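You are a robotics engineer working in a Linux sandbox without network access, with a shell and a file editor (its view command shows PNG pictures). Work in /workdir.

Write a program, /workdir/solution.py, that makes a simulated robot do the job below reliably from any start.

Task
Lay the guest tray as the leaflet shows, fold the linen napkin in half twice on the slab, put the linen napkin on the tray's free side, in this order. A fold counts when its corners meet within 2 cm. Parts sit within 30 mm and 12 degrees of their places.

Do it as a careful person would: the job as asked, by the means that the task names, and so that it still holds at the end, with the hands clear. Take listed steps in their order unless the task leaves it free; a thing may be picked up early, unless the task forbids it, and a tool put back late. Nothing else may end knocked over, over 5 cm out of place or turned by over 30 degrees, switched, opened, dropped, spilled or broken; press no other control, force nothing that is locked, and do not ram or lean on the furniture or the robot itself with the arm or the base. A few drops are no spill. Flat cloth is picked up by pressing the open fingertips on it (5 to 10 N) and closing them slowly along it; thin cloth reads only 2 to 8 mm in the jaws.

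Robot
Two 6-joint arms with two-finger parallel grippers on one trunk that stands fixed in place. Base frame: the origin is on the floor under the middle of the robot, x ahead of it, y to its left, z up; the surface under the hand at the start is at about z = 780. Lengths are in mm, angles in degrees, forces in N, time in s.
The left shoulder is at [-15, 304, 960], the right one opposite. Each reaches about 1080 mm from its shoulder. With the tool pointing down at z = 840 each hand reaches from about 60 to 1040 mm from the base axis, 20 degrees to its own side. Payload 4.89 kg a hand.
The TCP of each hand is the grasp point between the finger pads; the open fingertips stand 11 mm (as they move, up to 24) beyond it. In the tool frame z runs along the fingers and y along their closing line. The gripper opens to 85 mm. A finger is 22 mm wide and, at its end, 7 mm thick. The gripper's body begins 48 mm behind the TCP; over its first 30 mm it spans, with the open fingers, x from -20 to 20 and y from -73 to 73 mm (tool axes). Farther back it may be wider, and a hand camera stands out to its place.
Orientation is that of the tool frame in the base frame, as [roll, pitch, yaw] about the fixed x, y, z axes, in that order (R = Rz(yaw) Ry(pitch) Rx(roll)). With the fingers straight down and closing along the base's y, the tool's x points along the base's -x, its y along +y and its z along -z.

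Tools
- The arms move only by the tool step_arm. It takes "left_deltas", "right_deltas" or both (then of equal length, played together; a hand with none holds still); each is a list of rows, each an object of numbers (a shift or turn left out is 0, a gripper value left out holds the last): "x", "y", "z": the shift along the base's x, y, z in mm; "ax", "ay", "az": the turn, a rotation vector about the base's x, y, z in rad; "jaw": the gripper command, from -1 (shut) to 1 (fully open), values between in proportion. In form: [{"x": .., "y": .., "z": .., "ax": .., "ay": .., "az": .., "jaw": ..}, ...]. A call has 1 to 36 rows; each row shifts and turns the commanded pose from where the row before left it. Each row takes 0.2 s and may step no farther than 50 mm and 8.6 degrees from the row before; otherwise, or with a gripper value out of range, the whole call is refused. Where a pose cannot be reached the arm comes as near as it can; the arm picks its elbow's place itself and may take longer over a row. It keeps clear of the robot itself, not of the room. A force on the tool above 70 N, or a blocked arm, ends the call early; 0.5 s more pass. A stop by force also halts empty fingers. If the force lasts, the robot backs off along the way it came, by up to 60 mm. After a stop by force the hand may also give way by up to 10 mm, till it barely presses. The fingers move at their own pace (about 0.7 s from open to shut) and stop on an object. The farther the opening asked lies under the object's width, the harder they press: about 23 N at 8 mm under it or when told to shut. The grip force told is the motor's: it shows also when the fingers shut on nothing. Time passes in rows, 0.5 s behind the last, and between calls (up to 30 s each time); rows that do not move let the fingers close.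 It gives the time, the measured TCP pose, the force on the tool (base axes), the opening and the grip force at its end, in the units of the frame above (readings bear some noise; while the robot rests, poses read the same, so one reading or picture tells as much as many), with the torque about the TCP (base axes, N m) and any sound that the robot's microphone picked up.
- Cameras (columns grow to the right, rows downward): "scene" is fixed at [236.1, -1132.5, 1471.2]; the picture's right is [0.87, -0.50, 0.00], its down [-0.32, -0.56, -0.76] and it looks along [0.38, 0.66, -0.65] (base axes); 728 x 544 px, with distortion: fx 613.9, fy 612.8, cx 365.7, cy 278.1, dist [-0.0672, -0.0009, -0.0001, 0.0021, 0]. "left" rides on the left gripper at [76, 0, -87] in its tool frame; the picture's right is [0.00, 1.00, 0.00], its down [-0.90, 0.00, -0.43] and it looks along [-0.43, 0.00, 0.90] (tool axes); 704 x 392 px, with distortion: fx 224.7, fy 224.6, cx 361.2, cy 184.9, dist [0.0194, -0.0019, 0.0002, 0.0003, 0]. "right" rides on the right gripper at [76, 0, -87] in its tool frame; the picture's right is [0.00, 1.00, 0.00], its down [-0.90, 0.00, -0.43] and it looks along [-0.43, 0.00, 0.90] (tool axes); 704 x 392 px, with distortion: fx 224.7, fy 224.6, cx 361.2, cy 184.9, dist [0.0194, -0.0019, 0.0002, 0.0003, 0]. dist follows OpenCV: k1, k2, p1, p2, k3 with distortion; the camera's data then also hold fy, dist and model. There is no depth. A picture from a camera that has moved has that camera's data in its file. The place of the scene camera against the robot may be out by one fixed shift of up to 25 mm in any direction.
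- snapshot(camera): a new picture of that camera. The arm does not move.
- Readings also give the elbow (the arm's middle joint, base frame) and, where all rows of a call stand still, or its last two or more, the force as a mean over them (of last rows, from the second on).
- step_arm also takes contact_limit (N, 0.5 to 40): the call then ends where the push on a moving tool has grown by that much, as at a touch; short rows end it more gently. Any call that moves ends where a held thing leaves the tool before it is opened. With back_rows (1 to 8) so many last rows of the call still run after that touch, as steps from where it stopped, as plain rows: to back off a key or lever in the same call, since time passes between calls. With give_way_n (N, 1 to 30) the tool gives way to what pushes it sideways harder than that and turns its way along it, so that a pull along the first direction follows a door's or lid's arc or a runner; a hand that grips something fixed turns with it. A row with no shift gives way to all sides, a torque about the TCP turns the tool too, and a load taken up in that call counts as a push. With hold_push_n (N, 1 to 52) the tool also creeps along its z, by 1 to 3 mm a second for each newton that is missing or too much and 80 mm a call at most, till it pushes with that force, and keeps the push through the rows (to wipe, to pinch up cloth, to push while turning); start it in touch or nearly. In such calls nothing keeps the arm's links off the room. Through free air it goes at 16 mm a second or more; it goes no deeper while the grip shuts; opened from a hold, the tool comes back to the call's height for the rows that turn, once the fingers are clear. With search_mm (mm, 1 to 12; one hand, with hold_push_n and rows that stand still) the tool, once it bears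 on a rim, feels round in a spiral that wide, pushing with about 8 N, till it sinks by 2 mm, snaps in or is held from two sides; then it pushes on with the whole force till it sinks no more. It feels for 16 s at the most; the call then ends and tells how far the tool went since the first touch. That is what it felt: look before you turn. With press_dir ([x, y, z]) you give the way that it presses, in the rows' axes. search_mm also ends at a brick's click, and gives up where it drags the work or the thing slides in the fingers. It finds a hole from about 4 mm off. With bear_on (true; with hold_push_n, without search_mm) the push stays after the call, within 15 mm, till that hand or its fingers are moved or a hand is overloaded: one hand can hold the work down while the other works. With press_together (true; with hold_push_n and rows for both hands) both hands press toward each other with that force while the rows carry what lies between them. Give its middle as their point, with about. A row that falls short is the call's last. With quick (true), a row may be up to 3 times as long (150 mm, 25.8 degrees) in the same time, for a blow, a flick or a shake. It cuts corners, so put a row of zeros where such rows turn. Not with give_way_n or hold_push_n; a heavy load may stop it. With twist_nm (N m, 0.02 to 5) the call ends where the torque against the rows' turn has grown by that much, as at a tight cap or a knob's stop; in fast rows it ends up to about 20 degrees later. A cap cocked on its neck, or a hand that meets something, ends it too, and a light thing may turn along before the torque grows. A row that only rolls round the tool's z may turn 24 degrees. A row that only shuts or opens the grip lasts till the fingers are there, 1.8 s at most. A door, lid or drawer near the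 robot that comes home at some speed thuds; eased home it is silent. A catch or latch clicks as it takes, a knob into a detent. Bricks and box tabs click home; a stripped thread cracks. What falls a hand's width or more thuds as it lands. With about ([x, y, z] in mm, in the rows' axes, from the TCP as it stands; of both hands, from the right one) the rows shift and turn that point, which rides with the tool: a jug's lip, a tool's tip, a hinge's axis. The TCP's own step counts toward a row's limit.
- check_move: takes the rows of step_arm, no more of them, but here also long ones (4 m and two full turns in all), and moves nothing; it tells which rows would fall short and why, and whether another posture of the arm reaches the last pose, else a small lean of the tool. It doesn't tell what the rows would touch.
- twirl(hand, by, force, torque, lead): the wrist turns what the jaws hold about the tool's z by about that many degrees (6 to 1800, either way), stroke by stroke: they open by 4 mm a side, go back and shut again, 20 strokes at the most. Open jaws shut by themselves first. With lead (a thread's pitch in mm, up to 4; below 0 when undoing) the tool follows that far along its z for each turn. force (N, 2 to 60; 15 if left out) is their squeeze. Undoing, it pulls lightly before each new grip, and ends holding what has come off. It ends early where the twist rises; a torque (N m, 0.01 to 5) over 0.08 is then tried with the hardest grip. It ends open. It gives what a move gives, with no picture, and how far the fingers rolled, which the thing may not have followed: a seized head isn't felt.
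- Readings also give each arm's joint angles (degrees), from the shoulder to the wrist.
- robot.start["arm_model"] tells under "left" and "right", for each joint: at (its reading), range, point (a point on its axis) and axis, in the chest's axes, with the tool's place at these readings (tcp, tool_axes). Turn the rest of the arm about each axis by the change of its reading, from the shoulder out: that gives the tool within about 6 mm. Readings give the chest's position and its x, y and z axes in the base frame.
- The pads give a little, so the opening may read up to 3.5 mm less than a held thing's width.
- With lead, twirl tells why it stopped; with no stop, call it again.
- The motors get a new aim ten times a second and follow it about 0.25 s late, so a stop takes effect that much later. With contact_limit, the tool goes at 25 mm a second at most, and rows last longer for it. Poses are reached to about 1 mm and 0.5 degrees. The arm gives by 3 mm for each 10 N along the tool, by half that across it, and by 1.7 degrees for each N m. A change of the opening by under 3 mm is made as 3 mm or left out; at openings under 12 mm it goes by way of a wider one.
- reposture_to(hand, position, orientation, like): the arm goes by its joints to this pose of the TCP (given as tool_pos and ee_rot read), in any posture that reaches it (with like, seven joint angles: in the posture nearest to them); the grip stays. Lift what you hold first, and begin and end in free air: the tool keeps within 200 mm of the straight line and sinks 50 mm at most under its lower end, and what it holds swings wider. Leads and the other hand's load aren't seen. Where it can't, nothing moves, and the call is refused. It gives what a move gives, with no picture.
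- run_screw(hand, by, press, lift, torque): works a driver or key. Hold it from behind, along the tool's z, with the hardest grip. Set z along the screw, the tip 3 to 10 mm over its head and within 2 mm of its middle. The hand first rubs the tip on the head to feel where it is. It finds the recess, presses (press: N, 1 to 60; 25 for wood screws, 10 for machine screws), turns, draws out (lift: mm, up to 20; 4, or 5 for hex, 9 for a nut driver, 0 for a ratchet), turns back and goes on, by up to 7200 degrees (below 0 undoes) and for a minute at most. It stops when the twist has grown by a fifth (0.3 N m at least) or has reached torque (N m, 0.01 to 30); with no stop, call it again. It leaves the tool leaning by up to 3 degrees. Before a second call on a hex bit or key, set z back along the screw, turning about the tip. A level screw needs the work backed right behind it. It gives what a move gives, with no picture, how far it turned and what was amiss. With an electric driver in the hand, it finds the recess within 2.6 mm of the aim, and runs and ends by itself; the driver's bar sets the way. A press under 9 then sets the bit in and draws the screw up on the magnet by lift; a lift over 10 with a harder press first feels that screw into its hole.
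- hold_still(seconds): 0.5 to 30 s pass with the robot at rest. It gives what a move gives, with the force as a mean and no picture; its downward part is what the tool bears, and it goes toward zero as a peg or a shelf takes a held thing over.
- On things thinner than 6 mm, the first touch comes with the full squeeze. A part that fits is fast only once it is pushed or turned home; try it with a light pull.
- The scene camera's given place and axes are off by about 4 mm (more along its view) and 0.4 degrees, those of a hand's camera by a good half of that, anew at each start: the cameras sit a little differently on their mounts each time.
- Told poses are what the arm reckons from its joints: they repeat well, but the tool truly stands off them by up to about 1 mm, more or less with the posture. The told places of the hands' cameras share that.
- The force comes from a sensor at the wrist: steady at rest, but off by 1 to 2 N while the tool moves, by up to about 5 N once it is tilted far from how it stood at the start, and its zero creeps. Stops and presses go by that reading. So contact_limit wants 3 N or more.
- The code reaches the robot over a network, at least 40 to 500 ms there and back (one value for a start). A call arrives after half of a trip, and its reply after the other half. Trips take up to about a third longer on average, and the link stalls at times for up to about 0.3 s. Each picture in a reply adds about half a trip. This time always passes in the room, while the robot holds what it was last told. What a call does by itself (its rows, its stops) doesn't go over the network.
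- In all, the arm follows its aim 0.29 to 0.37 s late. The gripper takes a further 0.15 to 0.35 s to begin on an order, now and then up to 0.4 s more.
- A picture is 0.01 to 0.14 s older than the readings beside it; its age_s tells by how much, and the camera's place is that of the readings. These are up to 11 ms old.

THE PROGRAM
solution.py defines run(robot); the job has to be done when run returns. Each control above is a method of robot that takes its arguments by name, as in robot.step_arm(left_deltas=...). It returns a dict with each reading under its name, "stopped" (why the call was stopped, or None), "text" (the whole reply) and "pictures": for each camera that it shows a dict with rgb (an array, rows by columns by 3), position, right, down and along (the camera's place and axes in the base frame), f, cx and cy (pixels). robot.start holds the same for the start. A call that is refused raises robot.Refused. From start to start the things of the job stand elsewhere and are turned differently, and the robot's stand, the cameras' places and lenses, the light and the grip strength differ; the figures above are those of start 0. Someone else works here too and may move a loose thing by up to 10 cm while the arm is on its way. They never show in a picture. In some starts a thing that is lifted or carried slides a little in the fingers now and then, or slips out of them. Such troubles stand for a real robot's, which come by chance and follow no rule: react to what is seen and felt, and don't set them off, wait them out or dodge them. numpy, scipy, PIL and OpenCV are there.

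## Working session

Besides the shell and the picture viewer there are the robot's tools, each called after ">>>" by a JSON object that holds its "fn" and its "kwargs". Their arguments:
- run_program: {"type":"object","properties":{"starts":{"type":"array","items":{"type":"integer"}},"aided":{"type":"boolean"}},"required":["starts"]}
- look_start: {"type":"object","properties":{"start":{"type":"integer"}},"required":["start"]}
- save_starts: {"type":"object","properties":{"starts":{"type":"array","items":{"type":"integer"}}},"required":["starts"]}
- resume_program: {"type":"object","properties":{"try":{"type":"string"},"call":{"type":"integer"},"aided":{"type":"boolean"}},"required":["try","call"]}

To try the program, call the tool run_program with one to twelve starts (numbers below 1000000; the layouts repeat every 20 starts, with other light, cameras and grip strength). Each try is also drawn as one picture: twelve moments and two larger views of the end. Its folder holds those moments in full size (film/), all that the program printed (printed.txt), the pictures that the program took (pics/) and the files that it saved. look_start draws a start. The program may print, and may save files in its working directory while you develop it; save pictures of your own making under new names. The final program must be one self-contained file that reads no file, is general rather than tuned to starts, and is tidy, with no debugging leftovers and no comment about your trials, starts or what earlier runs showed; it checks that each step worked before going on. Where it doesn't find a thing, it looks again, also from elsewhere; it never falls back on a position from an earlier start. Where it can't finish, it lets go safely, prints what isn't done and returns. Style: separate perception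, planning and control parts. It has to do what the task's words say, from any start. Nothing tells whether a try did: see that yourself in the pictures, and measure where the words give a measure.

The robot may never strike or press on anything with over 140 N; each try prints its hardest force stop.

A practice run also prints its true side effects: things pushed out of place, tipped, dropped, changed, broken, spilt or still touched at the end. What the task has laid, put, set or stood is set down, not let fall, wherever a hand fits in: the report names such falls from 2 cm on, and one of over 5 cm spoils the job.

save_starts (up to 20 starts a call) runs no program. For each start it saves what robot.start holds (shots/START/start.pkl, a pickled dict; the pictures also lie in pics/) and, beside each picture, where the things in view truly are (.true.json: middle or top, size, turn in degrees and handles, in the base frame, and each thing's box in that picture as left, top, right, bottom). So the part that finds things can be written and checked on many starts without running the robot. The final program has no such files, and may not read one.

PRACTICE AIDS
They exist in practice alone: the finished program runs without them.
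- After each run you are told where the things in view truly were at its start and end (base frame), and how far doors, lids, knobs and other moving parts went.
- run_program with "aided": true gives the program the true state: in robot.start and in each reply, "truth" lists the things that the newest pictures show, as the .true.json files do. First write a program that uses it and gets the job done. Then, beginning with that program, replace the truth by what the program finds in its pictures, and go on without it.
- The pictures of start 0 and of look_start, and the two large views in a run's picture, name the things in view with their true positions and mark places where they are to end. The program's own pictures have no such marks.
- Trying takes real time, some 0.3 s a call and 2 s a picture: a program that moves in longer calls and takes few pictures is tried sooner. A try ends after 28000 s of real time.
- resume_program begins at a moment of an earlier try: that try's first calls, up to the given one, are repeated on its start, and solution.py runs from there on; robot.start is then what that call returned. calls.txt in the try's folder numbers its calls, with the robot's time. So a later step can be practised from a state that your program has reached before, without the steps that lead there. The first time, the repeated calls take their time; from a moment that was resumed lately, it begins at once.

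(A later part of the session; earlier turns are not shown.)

```bash
cd /workdir && ls && wc -l src/* dev/*.py && cat build.sh && cat dev/variants.py && cat dev/wrap.py
```

```text
__pycache__
build.sh
dev
pics
runs
shots
solution.py
src
start0
tmp
    99 src/a_common.py
   220 src/b_perception.py
    95 src/c_cloth_view.py
   249 src/d_planning.py
   244 src/e_cloth_plan.py
   100 src/f_control.py
   197 src/g_tray.py
   191 src/h_napkin.py
    26 dev/arms.py
    47 dev/base0.py
   187 dev/base1.py
     9 dev/big.py
    18 dev/c1.py
    20 dev/c2.py
    18 dev/d1.py
    27 dev/e1.py
    19 dev/e2.py
    67 dev/e3.py
     7 dev/ev.py
    90 dev/fold.py
    11 dev/geo.py
    16 dev/k1.py
    12 dev/mont.py
     9 dev/mont2.py
    19 dev/ortho.py
    13 dev/pairs.py
    39 dev/pt.py
    21 dev/seq.py
     5 dev/sub.py
    13 dev/tc.py
    24 dev/tk.py
    33 dev/variants.py
    89 dev/wrap.py
  2234 total
#!/bin/bash
# ./build.sh          final file;  ./build.sh dev   with logging wrapper and dev/variants.py
cd /workdir; cat src/*.py > solution.py
if [ "$1" = dev ]; then cat dev/variants.py dev/wrap.py >> solution.py; rm -f tmp/v/*; fi
python -m py_compile solution.py && wc -l solution.py
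VARIANTS = [dict(INSET=i, INWARD=w, FLIP=f, FORCE2=o, EDGE2=e, OFFSET2=k, CARRY=c) for i, w, f, o, e, k, c in [
    (27, 10, 1, 9, 14, 1, (0, 0, 82)), (30, 12, 0, 9, 14, 1, (0, 30, 82)), (33, 16, 1, 9, 22, 1, (45, 0, 82)), (30, 12, 1, 13, 14, 1, (90, 25, 82)),
    (27, 10, 0, 9, 22, 1, (0, 30, 82)), (30, 12, 1, 13, 14, 1, (0, 0, 82)), (33, 16, 0, 6, 14, 1, (0, 35, 60)), (30, 16, 1, 9, 14, 1, (-45, 0, 82)),
    (27, 14, 1, 6, 14, 1, (0, 15, 82)), (30, 12, 0, 9, 22, 1, (90, 25, 82)), (33, 12, 1, 13, 22, 1, (0, 15, 82)), (30, 16, 1, 9, 14, 1, (45, 20, 82))]]
FAST = True


def _survey(s):
    T = s.arms.readings['truth']; cups = []
    for t in T:
        k = {v: k for k, v in _NAME.items()}.get(t['name']) or ('napkin' if 'napkin' in t['name'] else None)
        if not k or k == 'leaflet': continue
        c, y = np.array(t['centre'][:2]), t.get('yaw', 0)
        if k == 'cup': cups.append(Thing(k, c - 13.5 * towards(y), y))
        else: s.known[k] = Thing(k, c, y - 90 * (k == 'creamer') - 180 * (k == 'tray' and y > 0))
    s.known['cup 1'], s.known['cup 2'] = sorted(cups, key=lambda c: -c.xy[1])
    s.known['surroundings'] = replace(s.tray, kind='surroundings')
    s.find_leaflet()
    for h in HANDS: s.known['saucer'] = s.calibrate(h, s.known['saucer'])
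    for k in ('cup 2', 'creamer', 'tea cake', 'rice cake'): LEAFLET.pop(k)
if FAST: Table.survey = _survey


def _closeup(name):
    f = getattr(Napkin, name)
    def g(s):
        r = f(s)
        if r:
            _S['tag'] = 'close ' + name
            s.table.look_at(s.seen.centre, 210, ahead=0.2)
        return r
    setattr(Napkin, name, g)
_closeup('fold_again'); _closeup('serve')


# ================= development wrapper (never in the final file)
import pickle, os, time, traceback
np.set_printoptions(precision=1, suppress=True, linewidth=250)
_log = open('log.txt', 'w', buffering=1); _S = {'n': 0, 'truth': [], 'clock': 0, 'tag': '', 'ev': []}
def L(*a): print(f"[{_S['clock']:.0f}]", *a, file=_log)
def _nap():
    n = [t for t in _S['truth'] if t['name'] == 'linen napkin']
    return np.array(n[0]['own_corners']).round().astype(int).tolist() if n else None
class _Robot:
    def __init__(s, r): s.r = r; s.start = r.start; s.Refused = r.Refused; s.last = r.start
    def _seen(s, r):
        _S['clock'] = r.get('clock', _S['clock']); _S['truth'] = r.get('truth') or _S['truth']; return r
    def step_arm(s, **k):
        r = s._seen(s.r.step_arm(**k)); s.last = r
        hs = [h for h in HANDS if h + '_deltas' in k]
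        _S['ev'].append((_S['clock'], _S['tag'], {h: (r[h + '_tool_pos'], r[h + '_ee_rot'], r[h + '_width']) for h in hs}, _nap()))
        if 'hold_push_n' in k: L('      push', len(k[hs[0] + '_deltas']), [(r[h + '_width'], round(r[h + '_ft_force'][2], 1)) for h in hs])
        if r['stopped'] and 'as was asked' not in r['stopped']: L('STOPPED', r['stopped'][:150])
        for l in r['text'].split('\n'):
            if 'short by' in l or 'sound' in l.lower() or 'microphone' in l: L('TEXT', l[:200])
        return r
    def snapshot(s, camera):
        r = s._seen(s.r.snapshot(camera=camera)); _S['n'] += 1
        pickle.dump((r['pictures'][camera], r.get('truth'), {k: v for k, v in s.last.items() if k.startswith(camera)}), open(f"p{_S['n']:03d}_{camera}_{_S['tag'].replace(' ', '_')}.pkl", 'wb'))
        return r
def _hook(owner, name, before=None, after=None, tag=None):
    f = owner[name] if isinstance(owner, dict) else getattr(owner, name)
    def g(*a, **k):
        old = _S['tag']
        if tag: _S['tag'] = tag(*a) if callable(tag) else tag
        if before: before(*a, **k)
        try: r = f(*a, **k)
        finally: _S['tag'] = old
        if after: after(r, *a, **k)
        return r
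    owner.__setitem__(name, g) if isinstance(owner, dict) else setattr(owner, name, g)
_NAME = {'tray': 'guest tray', 'cup': 'teacup', 'creamer': 'creamer', 'saucer': 'tea saucer', 'tea cake': 'wrapped tea cake', 'rice cake': 'wrapped rice cake', 'leaflet': 'leaflet'}
def _err(f):
    out = []
    for t in _S['truth']:
        if t['name'] != _NAME.get(f.kind): continue
        c = np.array(t['centre'][:2]); y = t['yaw']
        if f.kind == 'cup': c = c - 13.5 * towards(y)
        if f.kind == 'creamer': y -= 90
        if f.kind == 'leaflet': c = c - 96 * towards(y + 90)
        out.append((length(c - f.xy), f"err {f.xy - c} {wrap(f.turn - y, 360 if f.kind in ('cup', 'creamer') else 180):.0f} tilt {t.get('tilt')}"))
    return f'{f.xy} {f.turn:.0f} s{f.score:.2f} ' + (min(out)[1] if out else '')
G = globals()
_hook(Table, 'examine', after=lambda r, s, n, g: L('examine', n, r, _err(s.known[n]) if r else g.xy))
_hook(Table, 'confirm_tray', after=lambda r, s: L('tray', r, _err(s.tray)), tag='tray')
_hook(Table, 'find_leaflet', after=lambda r, s: L('leaflet', _err(s.known['leaflet']) if 'leaflet' in s.known else None), tag='leaflet')
_hook(Table, 'search', before=lambda s, n, *a: L('search', n), tag='search')
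_hook(G, 'refine', after=lambda r, v, t: L('  pre', _err(r), 'moved', length(r.xy - t.xy).round(1)) if _S['tag'].startswith('carry') else None)
_hook(Table, 'calibrate', after=lambda r, s, h, t: L('calibrated', h, s.arms.camera_offsets[h], _err(r)))
_hook(G, 'plan_carry', after=lambda r, *a: L('  plan', r[0], r[1][0], r[1][-1], len(r[1])))
_hook(G, 'carry_part', before=lambda a, t, n: L('carry', n), tag=lambda a, t, n: 'carry ' + n)
_hook(G, 'lay_part', tag=lambda a, t, n: n, after=lambda r, a, t, n: L('LAID', n, t.tray.local(t.known[n].xy), round(wrap(t.known[n].turn - t.tray.turn))))
_hook(G, 'transit', after=lambda r, *a: L('  transit room', round(r[1]), {h: p[-1] for h, p in r[0].items()}) if r[1] < 4 else None)
def _moved(r, s, paths, *a, **k):
    e = max(length(s.pose(h)[:3] - p[-1][:3]) for h, p in paths.items())
    if 'contact_limit' in k: L('    guarded', r, [(s.pose(h)[:3] - p[-1][:3]).round(1).tolist() for h, p in paths.items()], [s.opening(h) for h in paths])
    elif e > 3: L('    off', round(e, 1), r, {h: (s.pose(h) - p[-1]).round(1).tolist() for h, p in paths.items()})
_hook(Arms, 'move', after=_moved)
_hook(Arms, 'pinch', after=lambda r, s, hs, *a: L('  pinch', [s.opening(h) for h in hs], _nap()))
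_hook(Napkin, 'release', before=lambda s, d, ok: L('  laid', ok, [s.arms.opening(h) for h in d.grips], _nap()), after=lambda r, s, d, ok: L('  free', _nap()))
def _drape(s, d, **k):
    L('DRAPE', _S['tag'], {h: np.array(g).round().tolist() for h, g in d.grips.items()}, 'tail', round(d.tail), 'end', d.end, 'head', round(d.heading), 'hang', round(d.hang), 'room', np.array(d.merit(s.things)))
    _S['ev'].append((_S['clock'], 'DRAPE', _S['n'], _S['tag'], d.__dict__.copy()))
_hook(Napkin, 'perform', before=_drape)
_hook(Napkin, 'stroke', before=lambda s, c, i, n, o: L('  stroke', c, n, o))
def _looked(r, s, *a, **k):
    try: b, h = r.rectangle(); x = f'rect {b.xy} {b.turn:.1f} {2 * h} gaps {r.gaps(corners_of(b, h))}'
    except Exception: x = ''
    L('  seen', _S['n'], f'area {r.area / 275 ** 2:.2f}', r.whole, x, _nap())
_hook(Napkin, 'look', after=_looked)
for _n in ('spread', 'iron', 'fold_once', 'fold_again', 'serve'): _hook(Napkin, _n, tag=_n, after=lambda r, s, n=_n: L('DONE', n, r, _nap()))
_run = run
def run(robot):
    start = os.path.basename(os.getcwd())
    for i in range(1000):
        try: os.close(os.open(f'/workdir/tmp/v/{i}', os.O_CREAT | os.O_EXCL)); break
        except (FileExistsError): pass
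        except OSError: i = 0; break
    v = VARIANTS[i % len(VARIANTS)]; G.update(v); L('variant', i, {k: str(x).replace(' ', '').replace(',', '_').strip('()') for k, x in v.items()}, start)
    try: _run(_Robot(robot))
    except Exception: L(traceback.format_exc()); print('crash', traceback.format_exc()[-300:])
    pickle.dump(_S['ev'], open('events.pkl', 'wb')); L('END cpu', round(time.process_time()))
```

```bash
cd /workdir && cat src/a_common.py src/d_planning.py
```

```text
"""Lay the guest tray, fold the linen napkin twice on the slab and put it on the tray.

Lengths are in mm, angles in degrees, places in the robot's base frame. A hand pose is
[x, y, z, yaw, lean_x, lean_y]: the tool points down, is turned by yaw, and its fingers then
lean toward (lean_x, lean_y) by the length of that vector.
"""
from dataclasses import dataclass, replace
from itertools import product

import cv2
import numpy as np
from scipy.sparse.csgraph import shortest_path
from scipy.spatial.transform import Rotation

SLAB = 780.0
UP = np.array([0.0, 0.0, 1.0])
HANDS = ("left", "right")


class Failure(Exception):
    """A step of the job cannot be done."""


# ---------------------------------------------------------------- geometry

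def wrap(angle, period=360):
    return (angle + period / 2) % period - period / 2


def towards(angle):
    return np.stack([np.cos(np.radians(angle)), np.sin(np.radians(angle))], -1)


def bearing(vector):
    return np.degrees(np.arctan2(vector[1], vector[0]))


def length(vector):
    return np.linalg.norm(vector, axis=-1)


def at_height(xy, z):
    xy = np.asarray(xy, float)[..., :2]
    return np.concatenate([xy, np.broadcast_to(z, xy.shape[:-1])[..., None]], -1)


def pose(xy, z, yaw=0.0, lean=(0.0, 0.0)):
    return np.array([xy[0], xy[1], z, yaw, lean[0], lean[1]], float)


def tool_axes(p):
    """The tool's x, y and z axes as columns."""
    c, s = towards(p[3])
    upright = np.array([[-c, -s, 0.0], [-s, c, 0.0], [0.0, 0.0, -1.0]])
    return cv2.Rodrigues(np.radians([p[5], -p[4], 0.0]))[0] @ upright


def shifted(p, shift):
    return p + np.r_[shift, 0.0, 0.0, 0.0]


def raised(p, rise):
    return shifted(p, rise * UP)


def at_level(p, z):
    return raised(p, z - p[2])


def drawn_back(p, distance):
    return shifted(p, -distance * tool_axes(p)[:, 2])


def finger_reach(opening):
    """How far the fingertips stand beyond the TCP."""
    return np.sqrt(57.5 ** 2 - (opening / 2 - 5.5) ** 2) - 33


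def tip_pose(xy, z, yaw, lean=(0.0, 0.0), opening=0.0):
    """The pose that has the fingertips at the given point."""
    return drawn_back(pose(xy, z, yaw, lean), finger_reach(opening))


@dataclass
class Thing:
    """An object as seen. Its turn points along its handle, its spout or its long side."""
    kind: str
    xy: np.ndarray
    turn: float = 0.0
    foot: float = SLAB
    score: float = 1.0

    def point(self, u, v):
        return self.xy + u * towards(self.turn) + v * towards(self.turn + 90)

    def local(self, xy):
        return (xy - self.xy) @ np.stack([towards(self.turn), towards(self.turn + 90)], -1)


# ---------------------------------------------------------------- planning: arms and room

SIDES = {"left": 1, "right": -1}
CAMERA = np.array([76.0, 0.0, -87.0])
TRAVEL_LEVEL = SLAB + 120
GRIPPER_BALLS = np.array([
    (0, 0, 8, 17), (0, 22, -22, 22), (0, -22, -22, 22), (0, 45, -50, 22), (0, -45, -50, 22),
    (0, 48, -80, 24), (0, -48, -80, 24), (0, 0, -75, 30), (0, 0, -115, 40), (50, 0, -100, 22),
    (80, 0, -97, 28), (-38, 0, -100, 24), (0, 0, -160, 44), (0, 0, -200, 44), (0, 0, -245, 50)], float)
# Upright cylinders round a thing: offset along its turn, radius, height.
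POSTS = {"cup": [(0, 46, 63), (60, 13, 56)], "creamer": [(0, 28, 66), (20, 12, 66)], "saucer": [(0, 76, 20)],
         "tea cake": [(-4, 24, 22), (4, 24, 22)], "rice cake": [(-4, 24, 22), (4, 24, 22)], "napkin": [(0, 120, 50)]}


def other(hand):
    return HANDS[hand == "left"]


def shoulder(hand):
    return np.array([60.0, 420.0 * SIDES[hand], 960.0])


def wrist_and_heading(hand, p):
    wrist = drawn_back(p, 242)[:3]
    out = (wrist - shoulder(hand))[:2]
    return wrist, bearing(out) + SIDES[hand] * np.degrees(np.arcsin(134 / max(length(out), 134)))


def unwound(hand, p):
    """The same pose, its yaw counted within the range of the last joint."""
    heading = wrist_and_heading(hand, p)[1]
    return np.r_[p[:3], heading + wrap(p[3] - heading), p[4:]]


def arm_shape(hand, p):
    """Balls (x, y, z, radius) that cover the arm, and the slack to the limits of its reach."""
    axes, base = tool_axes(p), shoulder(hand)
    wrist, heading = wrist_and_heading(hand, p)
    ahead, across = at_height(towards([heading, heading + 90]), 0.0)
    offset = np.cross(axes[:, 2], across)
    knee = wrist - 100 * offset / length(offset)
    far, high = (knee - base) @ ahead, knee[2] - base[2]
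    span = np.hypot(far, high)
    rise = np.arctan2(high, far) + np.arccos(np.clip((425 ** 2 + span ** 2 - 392 ** 2) / (850 * span), -1, 1))
    elbow, out = base + 425 * (np.cos(rise) * ahead + np.sin(rise) * UP), SIDES[hand] * across
    links = [(base - 138 * out, elbow - 138 * out, 58, 10), (elbow - 7 * out, knee + 127 * out, 48, 10),
             (knee + 127 * out, knee, 46, 4), (knee, wrist, 46, 4)]
    balls = [np.linspace(np.r_[start, radius], np.r_[end, radius], count) for start, end, radius, count in links]
    balls.append(np.c_[p[:3] + GRIPPER_BALLS[:, :3] @ axes.T, GRIPPER_BALLS[:, 3]])
    return np.vstack(balls), min(805 - span, span - 172, 3 * (167 - abs(heading - p[3])))


def slack(hand, p):
    return arm_shape(hand, p)[1]


def gripper_points(p, opening):
    tip, half = finger_reach(opening), opening / 2
    quarter = [(11, half, tip), (11, half + 7, tip), (11, half + 13, tip - 20), (15, half + 22, tip - 32),
               (19, half + 30, tip - 42), (19, 71, -70), (19, 71, -92), (19, 0, -48)]
    points = [(sx * x, sy * y, z) for x, y, z in quarter for sx in (-1, 1) for sy in (-1, 1)]
    return p[:3] + np.array(points + list(product((-55, 60, 100), (-21, 21), (-80, -118)))) @ tool_axes(p).T


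def clearance(points, things):
    """How far each point keeps from the things."""
    room = np.full(points.shape[:-1], 300.0)
    for thing in things:
        u, v = np.moveaxis(thing.local(points[..., :2]), -1, 0)
        z = points[..., 2] - thing.foot
        if thing.kind == "leaflet":
            solids = [(abs(u) - 212, z - 267, 0.47 * z - 0.88 * v, v - 300)]
        elif thing.kind == "tray":
            solids = [(abs(u) - 216, abs(v) - 152, z - 23, np.minimum(170 - abs(u), 132 - abs(v)))]
        elif thing.kind == "surroundings":
            solids = [(565 - u, z - 320), (u + 745, z - 110), (560 - v, z - 110)]
        else:
            solids = [(np.hypot(u - offset, v) - radius, z - top) for offset, radius, top in POSTS[thing.kind]]
        room = np.min([room] + [np.max(solid, 0) for solid in solids], 0)
    return room


def room_at(poses, things, opening):
    """The least of the hands' clearance, the arms' slack and the gap between the arms."""
    rooms, shapes = [], []
    for hand, p in poses.items():
        balls, spare = arm_shape(hand, p)
        links = np.vstack([balls[:-len(GRIPPER_BALLS)], balls[-3:]])
        rooms += [spare, clearance(gripper_points(p, opening), things).min(),
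                  (np.minimum(clearance(links[:, :3], things), links[:, 2] - SLAB) - links[:, 3]).min()]
        shapes.append(balls)
    if len(shapes) == 2:
        a, b = shapes
        rooms.append((length(a[:, None, :3] - b[:, :3]) - a[:, 3:] - b[:, 3]).min())
    return min(rooms)


def in_steps(paths, step, turn):
    """Paths of equally many poses, cut into rows that are short enough for all hands."""
    paths = np.array(paths)
    legs = np.diff(paths, axis=1)
    counts = np.maximum(length(legs[..., :3]) / step, length(legs[..., 3:]) / turn).max(0)
    rows = [np.linspace(paths[:, i], paths[:, i + 1], max(2, 1 + int(np.ceil(count))))[1:]
            for i, count in enumerate(counts) if count > 1e-6 or i == len(counts) - 1]
    return np.concatenate([paths[None, :, 0]] + rows).swapaxes(0, 1)


def room_along(paths, things, opening):
    """The least room on the way, after its first pose."""
    rows = in_steps(list(paths.values()), 60, 25).swapaxes(0, 1)[1:]
    return min(room_at(dict(zip(paths, row)), things, opening) for row in rows)


def transit(starts, goals, things, opening):
    """Ways for both empty hands: up, across and down, with a bend where the straight way is barred."""
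    best, best_room = None, -np.inf
    for back, up, aside in ((0, 0, 0), (80, 0, 0), (-80, 60, 0), (0, 60, 120), (160, 60, 0), (80, 160, 0)):
        paths = {}
        for hand in HANDS:
            if hand not in goals:
                paths[hand] = [starts[hand]] * 5
                continue
            first, last = (at_level(p, max(p[2], TRAVEL_LEVEL)) for p in (starts[hand], goals[hand]))
            middle = shifted((first + last) / 2, (-back, aside * SIDES[hand], up))
            paths[hand] = [starts[hand], first, middle, last, goals[hand]]
        room = room_along({hand: path[1:4] for hand, path in paths.items()}, things, opening)
        if room > best_room:
            best, best_room = {hand: paths[hand][1:] for hand in goals}, room
        if room > 4:
            break
    return best, best_room


def within_reach(hand, pose_for, xy):
    """The first of ever more leaning poses that the arm reaches."""
    out = towards(bearing(xy - shoulder(hand)[:2]))
    poses = [pose_for(lean * out) for lean in (0, 8, -8, 16, -16, 24, 32, 40, 48)]
    return max(poses, key=lambda p: min(slack(hand, p), 12))


def viewpoint(hand, xy, distance, ahead=0.13, yaw=0.0):
    """A pose from which the hand's camera shows a point on the slab clear of the fingers."""
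    def pose_for(lean):
        p = pose(xy, SLAB, yaw, lean)
        return shifted(p, -tool_axes(p) @ (CAMERA + distance * np.array([-ahead, 0, 1])))
    return within_reach(hand, pose_for, xy)


def resting_pose(hand):
    return pose((420, 540 * SIDES[hand]), SLAB + 330)


# ---------------------------------------------------------------- planning: the parts

TRAY_FLOOR = SLAB + 3
# The leaflet's steps: the part, its place on the tray (to the right, to the back) and its turn.
LEAFLET = {"cup 1": ((-97, 85), 180), "cup 2": ((31, 85), 180), "creamer": ((126, 89), -90),
           "saucer": ((88, -53), 0), "tea cake": ((88, -53), 0), "rice cake": ((88, -53), 0)}
STANDS_ON = {"tea cake": "saucer", "rice cake": "tea cake"}
FREE_SIDE = (-85, -48)
# How far a part that stands on another has its foot above that one's.
BEARS = {"saucer": 6, "tea cake": 22}


@dataclass
class Grip:
    """How a part is held: poses in its own frame with their costs, and the jaws' openings."""
    holds: list
    wide: float
    loose: float
    thickness: tuple
    radius: float
    slide: float = 0.0


def saucer_hold(side, flip):
    rim = pose(75 * towards(side), 19, side + flip, -50 * towards(side))
    return shifted(drawn_back(rim, 11), -5 * at_height(np.cos(np.radians(50)) * towards(side), -np.sin(np.radians(50))))


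CAKE_GRIP = Grip([(pose((0, 0), 28, yaw), 0 if yaw % 180 else 12) for yaw in (90, -90, 0, 180)], 58, 52, (28, 46), 38)
GRIPS = {
    "cup": Grip([(pose(42 * towards(side), 65, side + flip, roll * towards(side + 90) - 7 * towards(side)),
                  abs(roll) / 4 + 5 * (abs(side) < 90))
                 for side in (180, 150, -150, 120, -120, 90, -90, 60, -60) for flip in (90, -90) for roll in (0, 22, -22)],
                28, 20, (3, 13), 72),
    "creamer": Grip([(pose((0, 0), 48, yaw + flip), abs(yaw) / 20) for yaw in range(-50, 51, 10) for flip in (0, 180)],
                    72, 64, (44, 60), 40),
    "saucer": Grip([(saucer_hold(side, flip), 0) for side in range(0, 360, 30) for flip in (90, -90)],
                   22, 22, (2.5, 13), 76, slide=22),
    "tea cake": CAKE_GRIP,
    "rice cake": CAKE_GRIP,
}


def held_pose(hand, thing, hold):
    lean = thing.point(*hold[4:]) - thing.xy
    return unwound(hand, pose(thing.point(*hold[:2]), thing.foot + hold[2], thing.turn + hold[3], lean))


def route(start, goal, level, radius, things):
    """The corners of a short way for a round thing whose foot passes at that level, and its room."""
    tall = [t for t in things if t.kind in POSTS and clearance(at_height(t.xy, level - 6), [t]) < 0]
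    nodes = np.vstack([start, goal] + [t.xy + (POSTS[t.kind][0][1] + radius + margin) * towards(np.arange(0, 360, 45))
                                       for t in tall for margin in (25, 65)])
    marks = np.linspace(*np.broadcast_arrays(nodes[:, None], nodes), 24)
    room = clearance(at_height(marks, level), tall + [t for t in things if t.kind in ("leaflet", "surroundings")]) - radius
    cost = (length(nodes[:, None] - nodes) + 20) * (1 + (np.clip(22 - room, 0, None) / 5) ** 2).mean(0)
    after, way = shortest_path(cost, indices=1, return_predecessors=True)[1], [0]
    while way[-1] != 1:
        way.append(after[way[-1]])
    return nodes[way], room[:, way[:-1], way[1:]].min() - min(room[0, 0, 0], room[0, 1, 1], 0)


def ways_to_hold(thing, goal, things):
    """Hands and holds that have room both at the thing and at its goal, best first."""
    grip, options = GRIPS[thing.kind], []
    turns = thing.turn + np.array([0, 30, -30, 60, -60]) if thing.kind == "saucer" else [goal.turn]
    for hand, (hold, cost) in product(HANDS, grip.holds):
        first = held_pose(hand, thing, hold)
        first_room = min(room_at({hand: first}, things, grip.wide), slack(hand, raised(first, 60)))
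        for turn in turns if first_room > 0 else ():
            last = held_pose(hand, replace(goal, turn=turn), hold)
            rooms = np.minimum([first_room, room_at({hand: last}, things, grip.loose)], 16)
            twist = abs(last[3] - first[3]) + abs(first[3]) + abs(last[3])
            if rooms.min() > 0:
                options.append((rooms.min() + rooms.mean() - cost - twist / 40, hand, hold, first, last))
    return [option[1:] for option in sorted(options, key=lambda option: -option[0])]


def plan_carry(thing, goal, things):
    """The hand, and its poses from the grasp, by a low way round the others, to the release."""
    grip = GRIPS[thing.kind]
    things = [t for t in things if t.kind not in BEARS or min(length(t.xy - thing.xy), length(t.xy - goal.xy)) > 45]
    options = ways_to_hold(thing, goal, things)
    for level in (max(SLAB + 40, goal.foot + 17, thing.foot + 17), SLAB + 85):
        corners, room = route(thing.xy, goal.xy, level, grip.radius, things)
        marks = np.r_[0, np.cumsum(length(np.diff(corners, axis=0)) + 1)]
        for hand, hold, first, last in options[:8] if room >= 0 else ():
            turn = last[3] - first[3]
            shares = np.linspace(0, 1, 2 + int(max(marks[-1] / 28, abs(turn) / 6.5)))
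            xy = np.stack([np.interp(shares * marks[-1], marks, axis) for axis in corners.T], -1)
            way = [held_pose(hand, Thing(thing.kind, p, thing.turn + share * turn, level), hold)
                   for p, share in zip(xy, shares)]
            if room_along({hand: [first] + way}, things, grip.loose) > 0:
                return hand, [first] + way + [last]
    raise Failure(f"no room to take the {thing.kind} to its place")
```

```bash
cd /workdir && cat src/e_cloth_plan.py
```

```text
# ---------------------------------------------------------------- planning: the napkin

NAPKIN = 275.0
INSET, INWARD, FLIP, DRAG1 = 30, 14, 1, 150
HUMP, DEPTH, ASIDE, LANDING, SHORT, ARC = (76, 44), 22, 18, 25, 26, 1.0


def bench_of(tray):
    """The middle of the slab's stretch left of the tray, which both hands reach."""
    return np.array([max(tray.xy[0] + 35, 545), tray.xy[1] + 460])


def corners_of(box, half):
    return np.array([box.point(*(half * signs)) for signs in ((1, 1), (-1, 1), (-1, -1), (1, -1))])


@dataclass
class Drape:
    """Pinch cloth, lift it, turn it and lay it down, so that it trails behind the hands.

    grips holds each hand's (x, y, yaw). The cloth lies toward `tail` from them and hangs down by
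    `hang`. It is laid by moving toward `heading`, dragged by `drag`, until the hands are at `end`.
    """
    grips: dict
    tail: float
    end: np.ndarray
    heading: float
    hang: float
    drag: float
    opening: float = 40
    height: float = 40
    pitch: float = 10
    floor: float = SLAB
    splay: float = 0
    rest: float = 7
    force: float = 8
    slack: float = 0
    unpinch: bool = False

    @property
    def middle(self):
        return np.mean([grip[:2] for grip in self.grips.values()], 0)

    @property
    def span(self):
        return sum(length(grip[:2] - self.middle) for grip in self.grips.values())

    def poses(self, xy, z, turned, stretch=0.0, laid=0.0, opening=0.0):
        turn = turned * wrap(self.heading + 180 - self.tail)
        frame, poses = Thing("napkin", xy, turn), {}
        for hand, (x, y, yaw) in self.grips.items():
            offset = (x, y) - self.middle
            point = frame.point(*(offset + stretch / 2 * offset / max(length(offset), 1)))
            lean = self.splay * (xy - point) / max(length(offset), 1) - self.pitch * laid * towards(self.heading)
            ridge = towards(yaw + turn)
            free = np.outer(ridge, ridge) if opening else np.eye(2)
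            poses[hand] = within_reach(hand, lambda more: tip_pose(point, z, yaw + turn, free @ (lean + more), opening), point)
        return poses

    def hover(self, z):
        return self.poses(self.middle, z, 0, opening=self.opening)

    def slackening(self):
        """The hands' shifts that leave enough cloth between them for their inner fingers to gather."""
        return {hand: self.slack * (self.middle - grip[:2]) / max(self.span, 1) for hand, grip in self.grips.items()}

    def lifting(self, stretch=0.0):
        top = self.floor + self.hang + self.height
        start = self.end - (self.hang + self.drag + 20) * towards(self.heading)
        return [self.poses(self.middle, SLAB + 60, 0, stretch)] + [
            self.poses(self.middle + (start - self.middle) * share, top, share, stretch) for share in (0, 0.33, 0.67, 1)]

    def laying(self, stretch=0.0):
        heights = self.hang * np.array([1, 0.92, 0.62, 0.25, 0])
        backs = heights + self.drag * np.array([1, 0.7, 0.25, 0.1, 0]) - [0, 0, 12, 12, 0]
        return [self.poses(self.end - back * towards(self.heading), self.floor + z, 1, stretch, laid)
                for back, z, laid in zip(backs, heights + [12, 0, 0, 0, self.rest], (0, 0.1, 0.5, 0.9, 1))]

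    def merit(self, things):
        """The least room on the way, up to what is ample, less a little for turning and leaning."""
        first = self.hover(SLAB + 5)
        slackened = {hand: shifted(first[hand], at_height(shift, 0.0)) for hand, shift in self.slackening().items()}
        room = min(room_at(first, things, self.opening), room_at(slackened, things, self.opening), 20)
        for poses in self.lifting(-self.slack) + self.laying() if room > 0 else ():
            room = min(room, room_at(poses, things, 0))
        awkward = sum(abs(p[3]) / 60 + length(p[4:]) / 2 for p in first.values())
        askew = abs(wrap(self.heading, 180)) / 10 * (len(first) - 1)
        return room, room - awkward - askew - abs(wrap(self.heading + 180 - self.tail)) / 30


def best_drape(drapes, things):
    """The best of the drapes, with each hand either way round; None if there is no room for any."""
    options = []
    for drape in drapes:
        for flips in product((0, 180), repeat=len(drape.grips)):
            grips = {hand: (x, y, unwound(hand, pose((x, y), SLAB, yaw + flip))[3])
                     for (hand, (x, y, yaw)), flip in zip(drape.grips.items(), flips)}
            room, merit = replace(drape, grips=grips).merit(things)
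            if room > 0:
                options.append((merit, replace(drape, grips=grips)))
    return max(options, key=lambda option: option[0])[1] if options else None


def tip_grip(tip):
    """Where a tip of the cloth is pinched, and the yaw that closes the jaws along it."""
    return (*(tip.xy + INSET * towards(tip.inward)), tip.inward + 90)


def plan_hang(tips, bench, things):
    """Lift the cloth by the first tip that a hand can take, and draw it out on the bench."""
    for tip in tips:
        drape = best_drape([Drape({hand: tip_grip(tip)}, tip.inward, bench + end, heading, 345, 25, height=100, pitch=0, rest=24)
                            for hand in HANDS for end, heading in (((-100, 85), 125), ((-100, -105), -125))], things)
        if drape:
            return drape
    raise Failure("the napkin is out of reach")


def two_handed(first, second, tails, centre, hang, drag, headings=(0, 180, -25, 25, 155, 205), **manner):
    """Drapes with the two grips, that leave the middle of what hangs near the centre."""
    return [Drape(dict(zip(hands, (first, second))), tail, centre + (hang / 2 - 15) * towards(heading) + (drag / 4, 0),
                  heading, hang, drag, **manner)
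            for hands in (HANDS, HANDS[::-1]) for tail in tails for heading in headings
            if abs(wrap(heading + 180 - tail)) < 100]


def plan_spread(seen, anchor, bench, things, over=False):
    """Lift the cloth by the anchor tip and one that may be the next corner, or else lies on its hem."""
    def span(tip):
        return length(tip.xy - anchor.xy)

    tips = [tip for tip in seen.tips(160) if 130 < span(tip) < NAPKIN + 15]
    hems = [tip for tip in tips if span(tip) > NAPKIN - 50 and tip.angle < 140 and seen.bulge(anchor, tip) < 22]
    corners = [tip for tip in tips if tip.angle < 108]
    shoulders = [tip for tip in tips if seen.bulge(anchor, tip) < 14]
    for tip in (sorted(hems, key=lambda tip: tip.angle + seen.bulge(anchor, tip))
                + sorted(corners, key=lambda tip: tip.angle) + sorted(shoulders, key=span)[::-1]):
        across = bearing(tip.xy - anchor.xy) + 90
        body = (seen.centre - anchor.xy) @ towards(across)
        tails = [across + turn + 180 * over for turn, sign in ((0, 1), (180, -1)) if sign * body > -20]
        square = replace(tip, inward=across + 180 * (abs(wrap(tip.inward - across)) > 90))
        for second, splay in ((tip, 0), (tip, 14), (square, 14)):
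            drape = best_drape(two_handed(tip_grip(anchor), tip_grip(second), tails, bench, 238, 45,
                                          pitch=0, rest=24, splay=splay, slack=np.clip(span(tip) - 200, 0, 30)), things)
            if drape:
                return drape
    return None


def plan_first_fold(box, half, smooth_side, bench, things):
    """Lift the middle line by its ends and lay both halves down together, the smoother one below."""
    drapes = []
    for axis, sign in product((0, 1), (1, -1)):
        line, below = box.turn + 90 * axis, box.turn + 90 * axis + 90 * sign
        smooth = np.cos(np.radians(below - smooth_side))
        middle = box.xy + smooth * (half[1 - axis] - NAPKIN / 2 + 2) * towards(below)
        grips = [(*(middle + end * (half[axis] - 18) * towards(line)), line) for end in (1, -1)]
        drapes += two_handed(*grips, [below + 180], bench, 116, DRAG1, (0, 180, 25, 205))
    return (best_drape([d for d in drapes if abs(wrap(d.tail - smooth_side)) > 120], things)
            or best_drape(drapes, things))


@dataclass
class Scoop:
    """Take a hem by its faces: one hand pushes up a hump, and the other slides a finger under it.

    The edge lies on the hem and points into the cloth; a flip turns a hand the other way round.
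    """
    hand: str
    edge: Thing
    flip: float
    helper_flip: float
    opening: float = 44

    @property
    def yaw(self):
        return unwound(self.hand, pose(self.edge.xy, SLAB, self.edge.turn + 90 + self.flip))[3]

    def holding(self, depth, z, pitch, opening=0.0):
        return tip_pose(self.edge.point(depth, 0), SLAB + z, self.yaw, pitch * towards(self.edge.turn), opening)

    def taking(self):
        under = self.holding(DEPTH, 23, 45, self.opening)
        return [drawn_back(under, 60), under]

    def humping(self, z):
        hand, point, inward = other(self.hand), self.edge.point(76, 0), towards(self.edge.turn)
        yaw = unwound(hand, pose(point, SLAB, self.edge.turn + self.helper_flip))[3]
        return within_reach(hand, lambda more: tip_pose(point, SLAB + z, yaw, (more @ inward - 10) * inward, HUMP[0]), point)

    def turning_over(self, far):
        """The arc that lays the held hem on the far one."""
        radius = far / 2 - SHORT
        return [self.holding(far / 2 + radius * along, radius * up, pitch) for along, up, pitch in (
            (-0.78, 0.5, 42), (-0.42, 0.8, 28), (0, 0.94, 8), (0.45 * ARC, 0.8 * ARC, -0.4 * LANDING),
            (0.8 * ARC, 0.52 * ARC, -0.8 * LANDING), (0.96, 0.27, -LANDING), (1, 0.09, -LANDING))]

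    def room(self, way, things):
        """The least room while the hem is taken, and on the holding hand's further way."""
        both = [{self.hand: p, other(self.hand): self.humping(z)} for p, z in zip(self.taking() * 2, (3, 3, 70, 70))]
        return min(room_at(poses, things, 70 if len(poses) > 1 else 0) for poses in both + [{self.hand: p} for p in way])


def scoops_at(edge):
    return [Scoop(hand, edge, *flips) for hand in HANDS for flips in product((0, 180), repeat=2)]


def roomiest(plans):
    """Of (room, ...) options the rest of the one with the most room; None if none has any."""
    room, *plan = max(plans, key=lambda plan: plan[0])
    return plan if room > 0 else None


def plan_second_fold(box, half, crease, things):
    """Take the strip's left end, nearer to the open side than to the crease, and lay it on the right one."""
    inward = box.turn + 180 * (towards(box.turn)[1] > 0)
    aside = -ASIDE * np.sign(towards(inward + 90) @ towards(crease))
    edge = Thing("napkin", Thing("napkin", box.xy, inward).point(-half[0], aside), inward)
    ways = [(scoop, scoop.turning_over(2 * half[0])) for scoop in scoops_at(edge)]
    return roomiest([(scoop.room(way, things), scoop, way) for scoop, way in ways])


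def plan_stroke(corner, inward, inset, things):
    """Where a hand puts its fingertips down to open them along a corner's diagonal."""
    grip = (*(corner + inset * towards(inward)), inward + 90)
    return best_drape([Drape({hand: grip}, inward, corner + 80 * towards(inward), inward + 180, 20, 0, opening=70)
                       for hand in HANDS], things)


def plan_serving(box, half, outward, crease, tray, things):
    """Take the hems across from the spine, and lay the napkin on the free side with its spine to the left."""
    axis = int(abs(wrap(outward - box.turn, 180)) > 45)
    inward = outward + 180 + wrap(box.turn - outward, 90)
    aside = -ASIDE * np.sign(towards(inward + 90) @ towards(crease))
    edge = Thing("napkin", Thing("napkin", box.xy, inward).point(-half[axis], aside), inward)
    end = tray.point(*np.add(FREE_SIDE, (half[axis] - SHORT, -aside)))
    plans = []
    for scoop in scoops_at(edge):
        drape = Drape({scoop.hand: (*edge.point(DEPTH, 0), scoop.yaw)}, inward, end, tray.turn, 2 * half[axis] - DEPTH, 30,
                      height=45, pitch=15, floor=TRAY_FLOOR, rest=9)
        way = [scoop.holding(DEPTH + 15, 70, 30)] + [poses[scoop.hand] for poses in drape.lifting()[1:] + drape.laying()]
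        plans.append((scoop.room(way, things), scoop, way))
    return roomiest(plans)
```

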